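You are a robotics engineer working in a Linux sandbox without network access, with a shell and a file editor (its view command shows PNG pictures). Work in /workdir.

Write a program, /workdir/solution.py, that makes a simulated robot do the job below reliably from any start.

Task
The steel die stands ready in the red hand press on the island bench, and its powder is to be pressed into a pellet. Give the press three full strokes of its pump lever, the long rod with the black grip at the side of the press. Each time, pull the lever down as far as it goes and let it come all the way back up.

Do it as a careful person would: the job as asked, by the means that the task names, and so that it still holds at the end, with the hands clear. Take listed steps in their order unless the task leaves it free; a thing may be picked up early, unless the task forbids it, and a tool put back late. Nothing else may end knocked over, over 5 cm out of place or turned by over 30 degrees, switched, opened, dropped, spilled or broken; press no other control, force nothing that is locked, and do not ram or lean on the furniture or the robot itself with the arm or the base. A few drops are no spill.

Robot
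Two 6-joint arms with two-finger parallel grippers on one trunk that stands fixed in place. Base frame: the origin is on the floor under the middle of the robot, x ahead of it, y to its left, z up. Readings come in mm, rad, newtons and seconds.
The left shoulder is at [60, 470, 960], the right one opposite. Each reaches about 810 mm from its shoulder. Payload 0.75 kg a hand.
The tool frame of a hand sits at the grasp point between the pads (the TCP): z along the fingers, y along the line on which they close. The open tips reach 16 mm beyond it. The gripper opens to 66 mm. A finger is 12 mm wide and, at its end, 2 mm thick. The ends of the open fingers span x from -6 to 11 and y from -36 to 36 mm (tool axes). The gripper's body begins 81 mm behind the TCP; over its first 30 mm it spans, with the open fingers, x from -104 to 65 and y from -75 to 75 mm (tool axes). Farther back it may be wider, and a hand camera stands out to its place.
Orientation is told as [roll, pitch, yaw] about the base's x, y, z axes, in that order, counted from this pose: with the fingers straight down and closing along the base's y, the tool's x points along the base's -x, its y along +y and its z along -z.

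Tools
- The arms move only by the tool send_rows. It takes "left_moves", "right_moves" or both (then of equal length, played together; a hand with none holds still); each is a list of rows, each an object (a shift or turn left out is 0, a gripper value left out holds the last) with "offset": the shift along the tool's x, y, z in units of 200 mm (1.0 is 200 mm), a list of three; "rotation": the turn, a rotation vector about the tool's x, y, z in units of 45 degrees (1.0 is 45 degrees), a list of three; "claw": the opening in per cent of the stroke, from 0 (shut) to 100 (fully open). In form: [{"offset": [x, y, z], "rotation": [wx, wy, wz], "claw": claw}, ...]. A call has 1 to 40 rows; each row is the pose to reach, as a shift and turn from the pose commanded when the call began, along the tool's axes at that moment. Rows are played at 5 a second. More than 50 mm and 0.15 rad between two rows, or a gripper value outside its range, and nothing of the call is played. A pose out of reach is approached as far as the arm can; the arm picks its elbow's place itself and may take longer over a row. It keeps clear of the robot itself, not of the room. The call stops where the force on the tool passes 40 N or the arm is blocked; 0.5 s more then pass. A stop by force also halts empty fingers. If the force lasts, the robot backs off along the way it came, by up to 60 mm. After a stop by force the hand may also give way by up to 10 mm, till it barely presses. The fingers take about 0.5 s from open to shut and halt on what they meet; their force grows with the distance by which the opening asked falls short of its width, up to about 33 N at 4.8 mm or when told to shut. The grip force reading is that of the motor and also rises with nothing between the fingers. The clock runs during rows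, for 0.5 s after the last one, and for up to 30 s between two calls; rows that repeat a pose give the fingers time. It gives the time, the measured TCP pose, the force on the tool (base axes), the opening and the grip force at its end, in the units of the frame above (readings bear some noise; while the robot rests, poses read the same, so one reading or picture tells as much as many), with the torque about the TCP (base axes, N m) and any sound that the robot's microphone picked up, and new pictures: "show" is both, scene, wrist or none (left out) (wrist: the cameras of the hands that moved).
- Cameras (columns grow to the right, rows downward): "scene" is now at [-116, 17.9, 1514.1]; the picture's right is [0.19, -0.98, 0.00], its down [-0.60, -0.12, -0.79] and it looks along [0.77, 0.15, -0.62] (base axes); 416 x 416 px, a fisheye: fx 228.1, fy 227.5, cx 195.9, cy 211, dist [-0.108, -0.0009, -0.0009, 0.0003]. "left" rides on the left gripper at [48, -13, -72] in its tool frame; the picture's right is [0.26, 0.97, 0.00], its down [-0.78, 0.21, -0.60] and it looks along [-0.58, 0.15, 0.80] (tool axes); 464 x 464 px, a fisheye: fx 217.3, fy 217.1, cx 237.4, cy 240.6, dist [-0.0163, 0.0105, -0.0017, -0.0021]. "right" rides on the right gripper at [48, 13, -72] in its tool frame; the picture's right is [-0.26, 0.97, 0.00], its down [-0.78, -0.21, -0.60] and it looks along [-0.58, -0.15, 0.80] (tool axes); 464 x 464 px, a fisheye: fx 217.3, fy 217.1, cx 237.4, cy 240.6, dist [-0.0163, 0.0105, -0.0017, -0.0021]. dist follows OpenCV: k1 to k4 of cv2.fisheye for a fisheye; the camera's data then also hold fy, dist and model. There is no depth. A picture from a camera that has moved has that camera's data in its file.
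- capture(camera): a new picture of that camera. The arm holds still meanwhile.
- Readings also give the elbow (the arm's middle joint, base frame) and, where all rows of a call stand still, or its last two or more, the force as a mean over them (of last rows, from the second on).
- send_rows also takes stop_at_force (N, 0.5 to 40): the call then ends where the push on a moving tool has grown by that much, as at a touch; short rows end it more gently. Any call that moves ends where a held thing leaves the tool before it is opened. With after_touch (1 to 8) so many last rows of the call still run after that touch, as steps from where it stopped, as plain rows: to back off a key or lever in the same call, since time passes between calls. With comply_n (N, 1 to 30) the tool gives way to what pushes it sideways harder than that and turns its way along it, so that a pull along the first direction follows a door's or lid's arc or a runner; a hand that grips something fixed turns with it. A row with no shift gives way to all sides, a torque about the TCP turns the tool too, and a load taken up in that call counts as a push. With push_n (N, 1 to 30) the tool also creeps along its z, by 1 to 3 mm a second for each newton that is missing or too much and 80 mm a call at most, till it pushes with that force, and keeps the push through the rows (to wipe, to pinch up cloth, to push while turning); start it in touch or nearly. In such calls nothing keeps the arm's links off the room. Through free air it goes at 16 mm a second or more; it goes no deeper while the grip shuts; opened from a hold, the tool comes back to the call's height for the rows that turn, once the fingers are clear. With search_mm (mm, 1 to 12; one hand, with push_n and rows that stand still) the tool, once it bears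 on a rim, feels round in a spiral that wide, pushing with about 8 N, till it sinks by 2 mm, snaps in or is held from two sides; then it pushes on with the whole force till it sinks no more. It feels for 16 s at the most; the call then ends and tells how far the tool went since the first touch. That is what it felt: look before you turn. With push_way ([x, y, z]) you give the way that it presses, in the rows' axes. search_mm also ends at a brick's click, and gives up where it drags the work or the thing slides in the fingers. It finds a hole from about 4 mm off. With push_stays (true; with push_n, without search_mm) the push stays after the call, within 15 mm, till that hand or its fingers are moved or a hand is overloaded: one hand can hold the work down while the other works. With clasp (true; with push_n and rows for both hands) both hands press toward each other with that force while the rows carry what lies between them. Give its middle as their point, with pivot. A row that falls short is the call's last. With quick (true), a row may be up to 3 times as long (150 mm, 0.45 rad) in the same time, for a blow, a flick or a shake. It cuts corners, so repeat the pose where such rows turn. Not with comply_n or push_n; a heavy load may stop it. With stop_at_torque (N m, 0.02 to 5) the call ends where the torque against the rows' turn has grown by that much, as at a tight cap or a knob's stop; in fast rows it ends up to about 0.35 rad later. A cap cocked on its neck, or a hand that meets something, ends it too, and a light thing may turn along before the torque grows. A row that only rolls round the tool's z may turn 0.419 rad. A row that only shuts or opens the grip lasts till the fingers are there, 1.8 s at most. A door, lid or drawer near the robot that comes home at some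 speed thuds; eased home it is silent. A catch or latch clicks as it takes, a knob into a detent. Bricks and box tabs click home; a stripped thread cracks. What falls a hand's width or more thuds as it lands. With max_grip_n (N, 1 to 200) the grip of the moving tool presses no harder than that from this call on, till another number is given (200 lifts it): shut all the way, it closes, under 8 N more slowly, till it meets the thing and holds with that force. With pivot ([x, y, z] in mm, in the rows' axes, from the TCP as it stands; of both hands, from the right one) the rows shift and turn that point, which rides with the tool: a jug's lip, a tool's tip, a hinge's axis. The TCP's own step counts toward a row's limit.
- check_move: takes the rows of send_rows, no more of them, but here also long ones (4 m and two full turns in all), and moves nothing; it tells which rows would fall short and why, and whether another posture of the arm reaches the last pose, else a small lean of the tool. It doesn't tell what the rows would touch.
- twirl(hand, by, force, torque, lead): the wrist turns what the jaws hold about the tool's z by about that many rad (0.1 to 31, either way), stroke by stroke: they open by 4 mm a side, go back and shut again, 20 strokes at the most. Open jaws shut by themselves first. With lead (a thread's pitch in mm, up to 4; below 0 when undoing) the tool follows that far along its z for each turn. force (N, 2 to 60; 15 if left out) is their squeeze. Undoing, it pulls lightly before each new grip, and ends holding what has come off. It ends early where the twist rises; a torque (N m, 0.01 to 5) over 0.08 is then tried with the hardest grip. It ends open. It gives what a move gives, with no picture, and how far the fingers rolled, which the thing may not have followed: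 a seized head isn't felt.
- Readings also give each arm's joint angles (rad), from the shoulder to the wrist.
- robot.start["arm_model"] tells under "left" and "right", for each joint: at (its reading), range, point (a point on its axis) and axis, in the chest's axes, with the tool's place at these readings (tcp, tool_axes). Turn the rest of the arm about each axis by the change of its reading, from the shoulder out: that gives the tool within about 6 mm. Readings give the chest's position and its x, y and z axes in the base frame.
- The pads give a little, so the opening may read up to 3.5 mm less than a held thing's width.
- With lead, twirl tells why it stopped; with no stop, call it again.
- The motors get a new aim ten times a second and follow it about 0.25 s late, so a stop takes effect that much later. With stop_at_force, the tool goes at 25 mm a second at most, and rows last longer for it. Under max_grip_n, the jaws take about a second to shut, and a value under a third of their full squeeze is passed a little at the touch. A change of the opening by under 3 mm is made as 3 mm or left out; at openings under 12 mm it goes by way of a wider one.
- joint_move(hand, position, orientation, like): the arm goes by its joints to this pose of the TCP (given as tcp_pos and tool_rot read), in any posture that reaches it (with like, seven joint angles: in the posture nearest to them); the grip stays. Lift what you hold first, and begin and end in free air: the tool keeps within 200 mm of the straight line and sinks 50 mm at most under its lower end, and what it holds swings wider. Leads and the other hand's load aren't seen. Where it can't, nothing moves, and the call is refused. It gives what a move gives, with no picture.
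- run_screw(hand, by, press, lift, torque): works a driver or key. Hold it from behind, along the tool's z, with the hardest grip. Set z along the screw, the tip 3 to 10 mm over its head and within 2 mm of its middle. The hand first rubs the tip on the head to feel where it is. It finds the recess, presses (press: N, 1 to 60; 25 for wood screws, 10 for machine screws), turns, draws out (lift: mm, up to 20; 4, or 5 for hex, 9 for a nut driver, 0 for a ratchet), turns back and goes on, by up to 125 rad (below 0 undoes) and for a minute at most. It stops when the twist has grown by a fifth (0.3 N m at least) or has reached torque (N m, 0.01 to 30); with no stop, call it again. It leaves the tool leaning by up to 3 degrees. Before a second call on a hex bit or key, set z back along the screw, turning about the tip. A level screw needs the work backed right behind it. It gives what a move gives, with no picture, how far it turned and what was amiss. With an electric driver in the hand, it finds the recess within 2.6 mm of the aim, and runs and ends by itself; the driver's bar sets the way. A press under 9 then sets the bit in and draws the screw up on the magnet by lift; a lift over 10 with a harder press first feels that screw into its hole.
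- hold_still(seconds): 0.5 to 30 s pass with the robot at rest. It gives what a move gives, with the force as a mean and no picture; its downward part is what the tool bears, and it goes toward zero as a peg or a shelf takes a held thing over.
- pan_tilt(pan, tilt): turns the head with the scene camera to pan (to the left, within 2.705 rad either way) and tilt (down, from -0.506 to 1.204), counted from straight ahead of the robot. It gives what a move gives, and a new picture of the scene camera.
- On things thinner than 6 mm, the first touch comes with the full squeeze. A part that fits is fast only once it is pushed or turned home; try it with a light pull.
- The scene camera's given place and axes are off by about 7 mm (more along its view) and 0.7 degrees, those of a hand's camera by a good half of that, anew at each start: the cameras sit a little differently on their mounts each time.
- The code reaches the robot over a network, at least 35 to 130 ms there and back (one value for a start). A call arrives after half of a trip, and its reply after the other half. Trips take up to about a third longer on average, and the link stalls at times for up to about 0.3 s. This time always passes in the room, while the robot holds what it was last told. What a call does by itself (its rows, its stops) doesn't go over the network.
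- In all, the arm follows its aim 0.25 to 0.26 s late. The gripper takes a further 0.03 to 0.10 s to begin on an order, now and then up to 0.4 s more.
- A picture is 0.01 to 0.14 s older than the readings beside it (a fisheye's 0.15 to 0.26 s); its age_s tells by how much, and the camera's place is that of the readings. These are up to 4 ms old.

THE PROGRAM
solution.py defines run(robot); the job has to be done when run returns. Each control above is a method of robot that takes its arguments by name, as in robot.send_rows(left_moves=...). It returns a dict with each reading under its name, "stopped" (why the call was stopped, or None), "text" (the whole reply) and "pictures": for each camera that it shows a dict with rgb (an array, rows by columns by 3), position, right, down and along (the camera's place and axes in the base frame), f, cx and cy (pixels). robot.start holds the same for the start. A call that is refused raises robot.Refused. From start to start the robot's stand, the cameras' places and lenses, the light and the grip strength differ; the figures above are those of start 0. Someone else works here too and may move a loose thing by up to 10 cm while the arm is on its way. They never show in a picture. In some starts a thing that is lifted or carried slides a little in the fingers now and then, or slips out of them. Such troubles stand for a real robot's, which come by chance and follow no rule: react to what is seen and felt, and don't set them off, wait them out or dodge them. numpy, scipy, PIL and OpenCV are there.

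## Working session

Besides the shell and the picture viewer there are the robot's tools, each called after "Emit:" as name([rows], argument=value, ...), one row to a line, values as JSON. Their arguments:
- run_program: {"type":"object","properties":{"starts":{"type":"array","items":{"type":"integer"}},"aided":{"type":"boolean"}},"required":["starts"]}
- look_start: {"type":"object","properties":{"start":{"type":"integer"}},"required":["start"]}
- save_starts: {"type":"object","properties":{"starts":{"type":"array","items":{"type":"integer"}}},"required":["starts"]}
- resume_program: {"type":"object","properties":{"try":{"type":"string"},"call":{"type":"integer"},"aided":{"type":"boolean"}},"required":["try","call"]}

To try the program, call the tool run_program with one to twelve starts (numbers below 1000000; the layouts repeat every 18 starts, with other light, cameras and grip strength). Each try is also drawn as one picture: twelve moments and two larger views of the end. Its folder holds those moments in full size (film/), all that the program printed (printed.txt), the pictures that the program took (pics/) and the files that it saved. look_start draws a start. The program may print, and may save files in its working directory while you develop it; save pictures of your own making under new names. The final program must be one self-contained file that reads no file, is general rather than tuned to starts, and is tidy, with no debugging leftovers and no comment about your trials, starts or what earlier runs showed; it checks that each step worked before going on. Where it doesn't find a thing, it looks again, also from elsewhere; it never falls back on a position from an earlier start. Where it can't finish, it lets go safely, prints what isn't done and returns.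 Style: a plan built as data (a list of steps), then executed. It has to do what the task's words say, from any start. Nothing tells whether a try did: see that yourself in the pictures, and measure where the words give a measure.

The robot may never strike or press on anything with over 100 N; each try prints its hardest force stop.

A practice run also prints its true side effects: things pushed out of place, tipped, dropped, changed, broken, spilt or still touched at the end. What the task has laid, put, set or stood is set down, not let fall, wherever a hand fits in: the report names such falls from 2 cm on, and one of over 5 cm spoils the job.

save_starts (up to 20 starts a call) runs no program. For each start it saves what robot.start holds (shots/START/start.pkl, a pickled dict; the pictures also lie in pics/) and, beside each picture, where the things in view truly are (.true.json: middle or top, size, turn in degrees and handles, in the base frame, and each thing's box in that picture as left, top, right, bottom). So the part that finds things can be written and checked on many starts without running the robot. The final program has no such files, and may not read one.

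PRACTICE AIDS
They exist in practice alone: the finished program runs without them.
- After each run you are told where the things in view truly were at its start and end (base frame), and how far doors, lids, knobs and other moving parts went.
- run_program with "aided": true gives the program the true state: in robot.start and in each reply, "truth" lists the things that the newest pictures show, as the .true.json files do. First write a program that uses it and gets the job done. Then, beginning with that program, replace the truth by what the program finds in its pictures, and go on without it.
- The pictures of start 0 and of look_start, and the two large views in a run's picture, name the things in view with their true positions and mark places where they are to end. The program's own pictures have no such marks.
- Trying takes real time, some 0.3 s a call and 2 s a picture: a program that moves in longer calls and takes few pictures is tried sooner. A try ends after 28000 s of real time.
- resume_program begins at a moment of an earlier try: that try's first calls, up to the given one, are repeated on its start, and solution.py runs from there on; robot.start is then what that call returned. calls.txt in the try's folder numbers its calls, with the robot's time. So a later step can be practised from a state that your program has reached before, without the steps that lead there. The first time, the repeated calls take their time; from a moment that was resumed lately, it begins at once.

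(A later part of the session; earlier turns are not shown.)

View /workdir/runs/021_start5020/film.png

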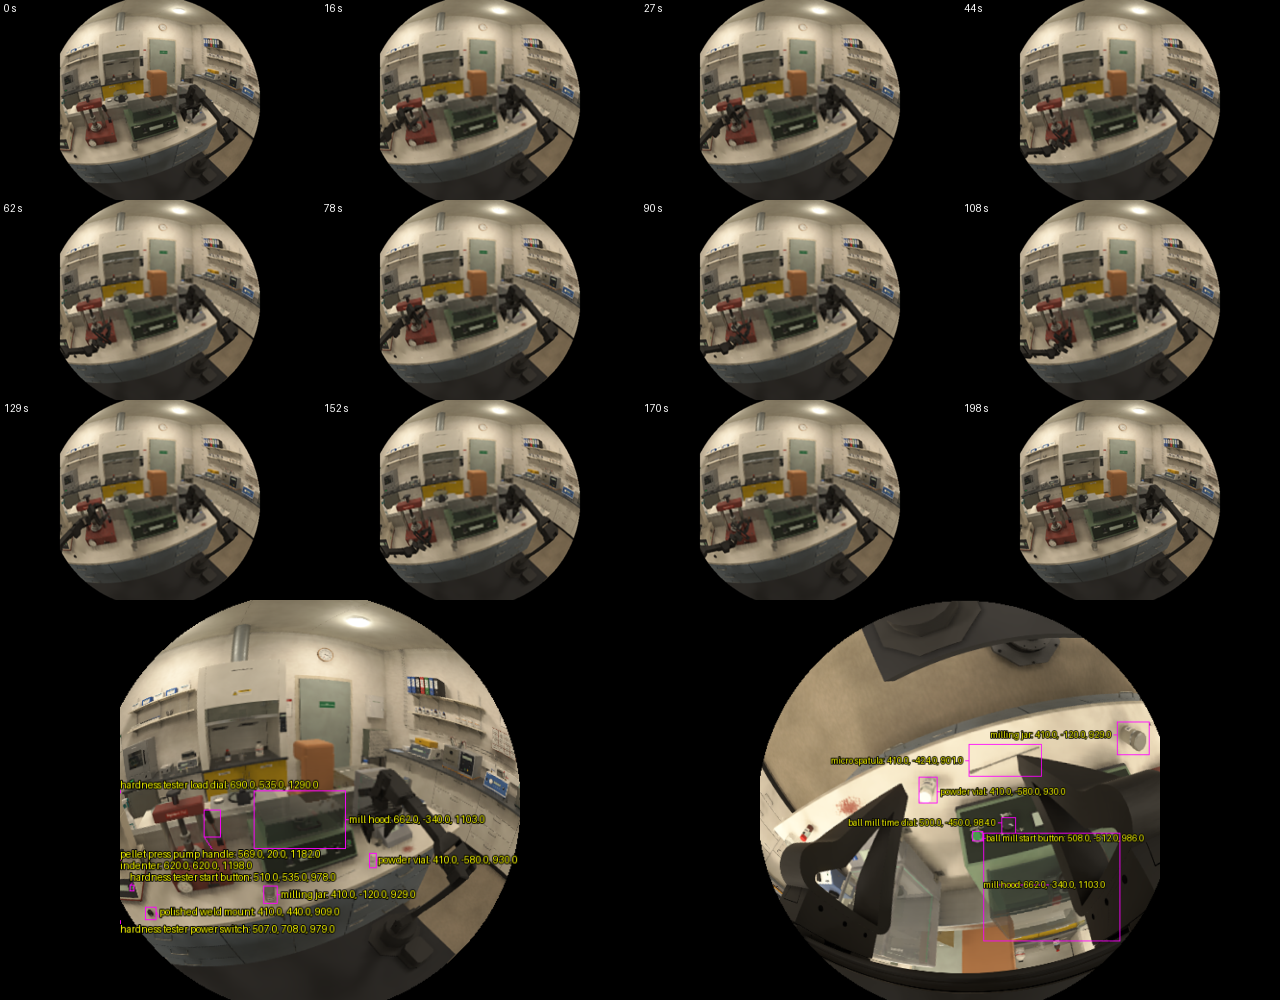

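```bash
cd /workdir && cat dev/spy.py && cat dev/main.py dev/spy.py > solution.py
```

```text
# ======== development logging only ========
np.set_printoptions(precision=1,suppress=True,linewidth=220)
_run=run
def _lever(r):
    for x in r.get('truth') or []:
        if 'pump' in x['name']: return x['now']
_swing=Job.swing
_log=[]
def _sw(self,d):
    a0=self.angle()
    try: _swing(self,d)
    finally:
        h=self.hand;F=h.read('force');t=self.downward()
        print(f"  d {d:4.1f} ang {self.angle():5.1f} adv {self.angle()-a0:5.2f} true {_lever(h.reply)} Ft {-F@t:5.1f} Fp {np.linalg.norm(F-(F@t)*t):4.1f} w {h.read('grip_width')} q6 {h.read('joint angles')[5]:.2f}",('STOP '+h.reply['stopped'][:80]) if h.reply['stopped'] else '')
        _log.append((d,self.angle(),_lever(h.reply),-F@t,np.linalg.norm(F),bool(h.reply['stopped'])))
Job.swing=_sw
_fs=fit_shape
def fit_shape(*a):
    f=_fs(*a); _shares.append(f.share); print('   fit',f.place,f.axes[:,2]*100,round(f.share,2)); return f
_shares=[];_air=[];_sum=[]
_see=Job.see_grip
def _sg(self,*d):
    ok=_see(self,*d); h=self.hand; p=h.pose; hold=holding_pose(self.grip,self.way)
    _air.append(np.linalg.norm(h.read('force')))
    print('  see',ok,'miss',hold.axes.T@(hold.place-p.place),'F %.0f'%_air[-1],'q',np.round(h.read('joint angles'),2).tolist(),'true',_lever(h.reply),'seen %.1f'%(self.seen_angle() if self.raised else 0),h.reply['stopped'] or ''); return ok
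Job.see_grip=_sg
_pd=Job.pull_down
def _d(self):
    _log.clear(); print('down')
    try: _pd(self)
    finally:
        mid=[l[3] for l in _log if 19<l[1]<25.5] or [0]
        _sum.append('dn %.1f/%s lvl %.0f end %.0f maxF %.0f stops %d'%(max(l[1] for l in _log),max(l[2] or 0 for l in _log),np.median(mid),_log[-1][3],max(l[4] for l in _log),sum(l[5] for l in _log)))
Job.pull_down=_d
_eu=Job.ease_up
def _u(self):
    _log.clear(); print('up'); _eu(self)
    if _log and _sum: _sum[-1]+=' | up %.1f/%s lvl %.0f end %.0f maxF %.0f stops %d'%(_log[-1][1],_log[-1][2],np.median([l[3] for l in _log if 17<l[1]<25.5] or [0]),_log[-1][3],max(l[4] for l in _log),sum(l[5] for l in _log))
Job.ease_up=_u
_lu=Job.let_up
def _l(self):
    _lu(self); _sum[-1]+=' | seen %.1f/%s'%(self.seen_angle(),_lever(self.hand.reply))
Job.let_up=_l
_cr=Hand.creep; _go=Hand.go; _creeps=[]
def _c(self,goal):
    rec=[]
    def g(s,*a,**k):
        _go(s,*a,**k); rec.append(s.miss(goal)[0]); print('     creep',rec[-1],'F %.0f'%np.linalg.norm(s.read('force')),'true',_lever(s.reply),s.reply['stopped'] or '')
    Hand.go=g
    try: _cr(self,goal)
    finally: Hand.go=_go
    _creeps.append('%d:%.0f'%(len(rec),max([abs(r[1]) for r in rec] or [0])))
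Hand.creep=_c
import io,contextlib
def run(robot):
    buf=io.StringIO()
    try:
        with contextlib.redirect_stdout(buf): _run(robot)
    finally:
        open('log.txt','w').write(buf.getvalue())
        print('\n'.join(l for l in buf.getvalue().splitlines() if l[:1].isupper()))
        print('SUM '+'\nSUM '.join(_sum)); print('SUM creeps',*_creeps); print('SUM air max %.0f'%max(_air or [0]),'shares',np.round(np.array(_shares)*100).astype(int).tolist())
```

Emit:
run_program(starts=[5020,5014,5006], aided=true)

```text
start 5020: the program ran to its end; ended at 185 s after 156 calls; force stops 2, the hardest at 47 N; side effects: none; picture: runs/026_start5020/film.png
truly, at the start (base frame, mm): pellet press pump handle middle [569.0, 20.0, 1182.0], turned to -0.0 degrees (shut 0.0, open 30.0); ball mill time dial middle [500.0, -450.0, 984.0], turned to -0.0 degrees (shut 0.0, open 100.0); ball mill start button middle [508.0, -512.0, 986.0], slid to -0.0 (shut 0.0, open 3.0); polished weld mount middle [410.0, 440.0, 909.0], turned -90.0 degrees; powder vial middle [410.0, -580.0, 930.0], turned -90.0 degrees; micro spatula middle [410.0, -424.0, 901.0], turned -84.0 degrees; hardness tester start button middle [510.0, 535.0, 978.0], slid to -0.0 (shut 0.0, open 3.0); indenter middle [620.0, 620.0, 1198.0], slid to 0.0 (shut 0.0, open 62.0); hardness tester power switch middle [507.0, 708.0, 979.0], turned to -7.0 degrees (shut -7.0, open 7.0); mill hood middle [662.0, -340.0, 1103.0], turned to -0.0 degrees (shut 0.0, open 80.0); hardness tester load dial middle [690.0, 535.0, 1290.0], turned to 0.0 degrees (shut 0.0, open 120.0); milling jar middle [410.0, -120.0, 929.0], turned -90.0 degrees
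truly, at the end (base frame, mm): pellet press pump handle middle [569.0, 20.0, 1182.0], turned to -0.0 degrees (shut 0.0, open 30.0); ball mill time dial middle [500.0, -450.0, 984.0], turned to -0.0 degrees (shut 0.0, open 100.0); polished weld mount middle [410.0, 440.0, 909.0], turned -90.0 degrees; ball mill start button middle [508.0, -512.0, 986.0], slid to -0.0 (shut 0.0, open 3.0); powder vial middle [410.0, -580.0, 930.0], turned -90.0 degrees; hardness tester start button middle [510.0, 535.0, 978.0], slid to -0.0 (shut 0.0, open 3.0); micro spatula middle [410.0, -424.0, 901.0], turned -84.0 degrees; indenter middle [620.0, 620.0, 1198.0], slid to 0.0 (shut 0.0, open 62.0); hardness tester power switch middle [507.0, 708.0, 979.0], turned to -7.0 degrees (shut -7.0, open 7.0); mill hood middle [662.0, -340.0, 1103.0], turned to -0.0 degrees (shut 0.0, open 80.0); hardness tester load dial middle [690.0, 535.0, 1290.0], turned to 0.0 degrees (shut 0.0, open 120.0); milling jar middle [410.0, -120.0, 929.0], turned -90.0 degrees
truly, parts that move: pellet press pump handle turns from 0 (shut) to 30 (open) degrees: -0 at the start, -0 to 30 on the way, -0 at the end; ball mill time dial turns from 0 (shut) to 100 (open) degrees: -0 at the start, -0 to -0 on the way, -0 at the end; ball mill start button slides from 0 (shut) to 3 (open) mm: -0 at the start, -0 to -0 on the way, -0 at the end; hardness tester start button slides from 0 (shut) to 3 (open) mm: -0 at the start, -0 to -0 on the way, -0 at the end; indenter slides from 0 (shut) to 62 (open) mm: 0 at the start, 0 to 0 on the way, 0 at the end; hardness tester power switch turns from -7 (shut) to 7 (open) degrees: -7 at the start, -7 to -7 on the way, -7 at the end; mill hood turns from 0 (shut) to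 80 (open) degrees: -0 at the start, -0 to -0 on the way, -0 at the end; hardness tester load dial turns from 0 (shut) to 120 (open) degrees: 0 at the start, 0 to 0 on the way, 0 at the end
The lever has had 3 full strokes and is up again.
SUM dn 29.3/30.0 lvl 24 end 37 maxF 38 stops 1 | up 1.0/0.4 lvl 8 end -4 maxF 24 stops 0 | seen 0.8/-0.0
SUM dn 29.5/30.0 lvl 24 end 35 maxF 37 stops 0 | up 1.2/1.1 lvl 8 end -3 maxF 26 stops 0 | seen 0.3/-0.0
SUM dn 29.3/30.0 lvl 24 end 34 maxF 36 stops 1 | up 1.1/0.6 lvl 7 end -3 maxF 20 stops 0 | seen 0.8/-0.0
SUM creeps 7:9 3:1 3:1 2:1 1:1 9:16
SUM air max 19 shares [83, 33, 98, 99, 99, 100, 100, 94, 94, 99, 97]

start 5014: the program ran to its end; ended at 178 s after 141 calls; force stops 0; side effects: none; picture: runs/026_start5014/film.png
truly, at the start (base frame, mm): pellet press pump handle middle [569.0, 20.0, 1182.0], turned to -0.0 degrees (shut 0.0, open 30.0); ball mill time dial middle [500.0, -450.0, 984.0], turned to -0.0 degrees (shut 0.0, open 100.0); polished weld mount middle [410.0, 440.0, 909.0], turned -90.0 degrees; ball mill start button middle [508.0, -512.0, 986.0], slid to -0.0 (shut 0.0, open 3.0); powder vial middle [410.0, -580.0, 930.0], turned -90.0 degrees; hardness tester start button middle [510.0, 535.0, 978.0], slid to -0.0 (shut 0.0, open 3.0); micro spatula middle [410.0, -424.0, 901.0], turned -84.0 degrees; ball mill power switch middle [506.0, -240.0, 987.0], turned to -7.0 degrees (shut -7.0, open 7.0); indenter middle [620.0, 620.0, 1198.0], slid to 0.0 (shut 0.0, open 62.0); hardness tester power switch middle [507.0, 708.0, 979.0], turned to -7.0 degrees (shut -7.0, open 7.0); mill hood middle [662.0, -340.0, 1103.0], turned to -0.0 degrees (shut 0.0, open 80.0); hardness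 tester load dial middle [690.0, 535.0, 1290.0], turned to -0.0 degrees (shut 0.0, open 120.0); milling jar middle [410.0, -120.0, 929.0], turned -90.0 degrees
truly, at the end (base frame, mm): pellet press pump handle middle [569.0, 20.0, 1182.0], turned to -0.0 degrees (shut 0.0, open 30.0); ball mill time dial middle [500.0, -450.0, 984.0], turned to -0.0 degrees (shut 0.0, open 100.0); ball mill start button middle [508.0, -512.0, 986.0], slid to -0.0 (shut 0.0, open 3.0); powder vial middle [410.0, -580.0, 930.0], turned -90.0 degrees; micro spatula middle [410.0, -424.0, 901.0], turned -84.0 degrees; ball mill power switch middle [506.0, -240.0, 987.0], turned to -7.0 degrees (shut -7.0, open 7.0); mill hood middle [662.0, -340.0, 1103.0], turned to -0.0 degrees (shut 0.0, open 80.0); hardness tester load dial middle [690.0, 535.0, 1290.0], turned to -0.0 degrees (shut 0.0, open 120.0); milling jar middle [410.0, -120.0, 929.0], turned -90.0 degrees
truly, parts that move: pellet press pump handle turns from 0 (shut) to 30 (open) degrees: -0 at the start, -0 to 30 on the way, -0 at the end; ball mill time dial turns from 0 (shut) to 100 (open) degrees: -0 at the start, -0 to -0 on the way, -0 at the end; ball mill start button slides from 0 (shut) to 3 (open) mm: -0 at the start, -0 to -0 on the way, -0 at the end; hardness tester start button slides from 0 (shut) to 3 (open) mm: -0 at the start, -0 to -0 on the way, -0 at the end; ball mill power switch turns from -7 (shut) to 7 (open) degrees: -7 at the start, -7 to -7 on the way, -7 at the end; indenter slides from 0 (shut) to 62 (open) mm: 0 at the start, 0 to 0 on the way, 0 at the end; hardness tester power switch turns from -7 (shut) to 7 (open) degrees: -7 at the start, -7 to -7 on the way, -7 at the end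; mill hood turns from 0 (shut) to 80 (open) degrees: -0 at the start, -0 to -0 on the way, -0 at the end
The lever has had 3 full strokes and is up again.
SUM dn 28.2/30.0 lvl 24 end 36 maxF 37 stops 0 | up 1.1/1.4 lvl 5 end -7 maxF 29 stops 0 | seen -0.0/-0.0
SUM dn 28.3/30.0 lvl 24 end 35 maxF 35 stops 0 | up 1.3/1.4 lvl 6 end -8 maxF 29 stops 0 | seen -0.0/-0.0
SUM dn 28.3/30.0 lvl 23 end 34 maxF 35 stops 0 | up 1.0/1.2 lvl 6 end -7 maxF 32 stops 0 | seen -0.1/-0.0
SUM creeps 6:13 3:1 3:0 2:1 1:3 1:2 11:14
SUM air max 20 shares [87, 24, 100, 100, 100, 100, 100, 100, 100, 99, 100, 100]

start 5006: the program ran to its end; ended at 158 s after 130 calls; force stops 0; side effects: none; picture: runs/026_start5006/film.png
truly, at the start (base frame, mm): pellet press pump handle middle [619.0, 20.0, 1182.0], turned to -0.0 degrees (shut 0.0, open 30.0); polished weld mount middle [460.0, 440.0, 909.0], turned -90.0 degrees; powder vial middle [460.0, -580.0, 930.0], turned -90.0 degrees; ball mill time dial middle [550.0, -450.0, 984.0], turned to -0.0 degrees (shut 0.0, open 100.0); micro spatula middle [460.0, -424.0, 901.0], turned -84.0 degrees; ball mill start button middle [558.0, -512.0, 986.0], slid to -0.0 (shut 0.0, open 3.0); hardness tester start button middle [560.0, 535.0, 978.0], slid to -0.0 (shut 0.0, open 3.0); indenter middle [670.0, 620.0, 1198.0], slid to 0.0 (shut 0.0, open 62.0); mill hood middle [712.0, -340.0, 1103.0], turned to -0.0 degrees (shut 0.0, open 80.0)
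truly, at the end (base frame, mm): pellet press pump handle middle [619.0, 20.0, 1182.0], turned to -0.0 degrees (shut 0.0, open 30.0); polished weld mount middle [460.0, 440.0, 909.0], turned -90.0 degrees; powder vial middle [460.0, -580.0, 930.0], turned -90.0 degrees; ball mill time dial middle [550.0, -450.0, 984.0], turned to -0.0 degrees (shut 0.0, open 100.0); micro spatula middle [460.0, -424.0, 901.0], turned -84.0 degrees; ball mill start button middle [558.0, -512.0, 986.0], slid to -0.0 (shut 0.0, open 3.0); ball mill power switch middle [556.0, -240.0, 987.0], turned to -7.0 degrees (shut -7.0, open 7.0); mill hood middle [712.0, -340.0, 1103.0], turned to -0.0 degrees (shut 0.0, open 80.0)
truly, parts that move: pellet press pump handle turns from 0 (shut) to 30 (open) degrees: -0 at the start, -0 to 30 on the way, -0 at the end; ball mill time dial turns from 0 (shut) to 100 (open) degrees: -0 at the start, -0 to -0 on the way, -0 at the end; ball mill start button slides from 0 (shut) to 3 (open) mm: -0 at the start, -0 to -0 on the way, -0 at the end; hardness tester start button slides from 0 (shut) to 3 (open) mm: -0 at the start, -0 to -0 on the way, -0 at the end; indenter slides from 0 (shut) to 62 (open) mm: 0 at the start, 0 to 0 on the way, 0 at the end; mill hood turns from 0 (shut) to 80 (open) degrees: -0 at the start, -0 to -0 on the way, -0 at the end; pellet press ram slides from 0 (shut) to 12 (open) mm: -0 at the start, -0 to 6.1 on the way, 6.1 at the end; ball mill power switch turns from -7 (shut) to 7 (open) degrees: -7 at the start, -7 to -7 on the way, -7 at the end
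The lever has had 3 full strokes and is up again.
SUM dn 28.0/30.0 lvl 22 end 33 maxF 36 stops 0 | up 0.9/1.1 lvl 4 end -8 maxF 30 stops 0 | seen -0.0/-0.0
SUM dn 27.6/30.0 lvl 22 end 31 maxF 32 stops 0 | up 1.0/1.8 lvl 5 end -9 maxF 30 stops 0 | seen -0.1/-0.0
SUM dn 27.1/30.0 lvl 21 end 32 maxF 36 stops 0 | up 1.1/2.3 lvl 4 end -10 maxF 24 stops 0 | seen -0.2/-0.0
SUM creeps 6:8 3:1 3:2 2:1 9:8
SUM air max 24 shares [82, 27, 100, 100, 100, 100, 100, 99, 99, 99]
```

```bash
cd /workdir && cp dev/main.py solution.py && cmp solution.py runs/021_start5020/solution.py && echo restored; ls -d runs/026*
```

```text
restored
runs/026_start5006
runs/026_start5014
runs/026_start5020
```

```bash
cd /workdir && cmp solution.py runs/021_start5020/solution.py && cmp solution.py runs/016_start5004/solution.py && echo "solution.py = version of all 18 unaided tries"; grep -c "truth\|log.txt" solution.py; f=$(find runs/026_start5020 -name log.txt); grep -B2 -A3 STOP $f | cut -c1-190
```

```text
solution.py = version of all 18 unaided tries
0
  d  0.7 ang  28.9 adv  0.38 true 29.8 Ft  25.9 Fp  1.2 w 21.1 q6 -1.10 
  d  0.7 ang  29.1 adv  0.15 true 30.0 Ft  32.5 Fp  5.0 w 21.1 q6 -1.13 
  d  0.7 ang  27.8 adv -1.28 true 28.6 Ft  10.4 Fp 18.1 w 21.4 q6 -1.15 STOP stopped in row 2 (left hand): the force on the tool passed its limit at 42 N (th
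  d  0.7 ang  27.6 adv -0.18 true 28.3 Ft  18.8 Fp 17.0 w 21.4 q6 -1.16 
  d  0.7 ang  28.2 adv  0.58 true 29.0 Ft  19.2 Fp 10.3 w 21.8 q6 -1.19 
  d  0.7 ang  28.8 adv  0.65 true 29.6 Ft  17.9 Fp  2.1 w 21.8 q6 -1.22 
--
  d  0.7 ang  29.0 adv  0.65 true 30.0 Ft  27.2 Fp  4.4 w 21.4 q6 -1.15 
  d  0.7 ang  29.0 adv  0.01 true 30.0 Ft  34.3 Fp 10.9 w 21.4 q6 -1.16 
  d  0.7 ang  27.8 adv -1.25 true 28.6 Ft   9.6 Fp 19.4 w 22.2 q6 -1.18 STOP stopped in row 2 (left hand): the force on the tool passed its limit at 47 N (th
  d  0.7 ang  27.5 adv -0.33 true 28.2 Ft  18.6 Fp 15.2 w 22.2 q6 -1.20 
  d  0.7 ang  28.1 adv  0.69 true 29.0 Ft  19.8 Fp  9.5 w 22.2 q6 -1.22 
  d  0.7 ang  28.8 adv  0.68 true 29.7 Ft  17.9 Fp  2.6 w 22.2 q6 -1.25 
```

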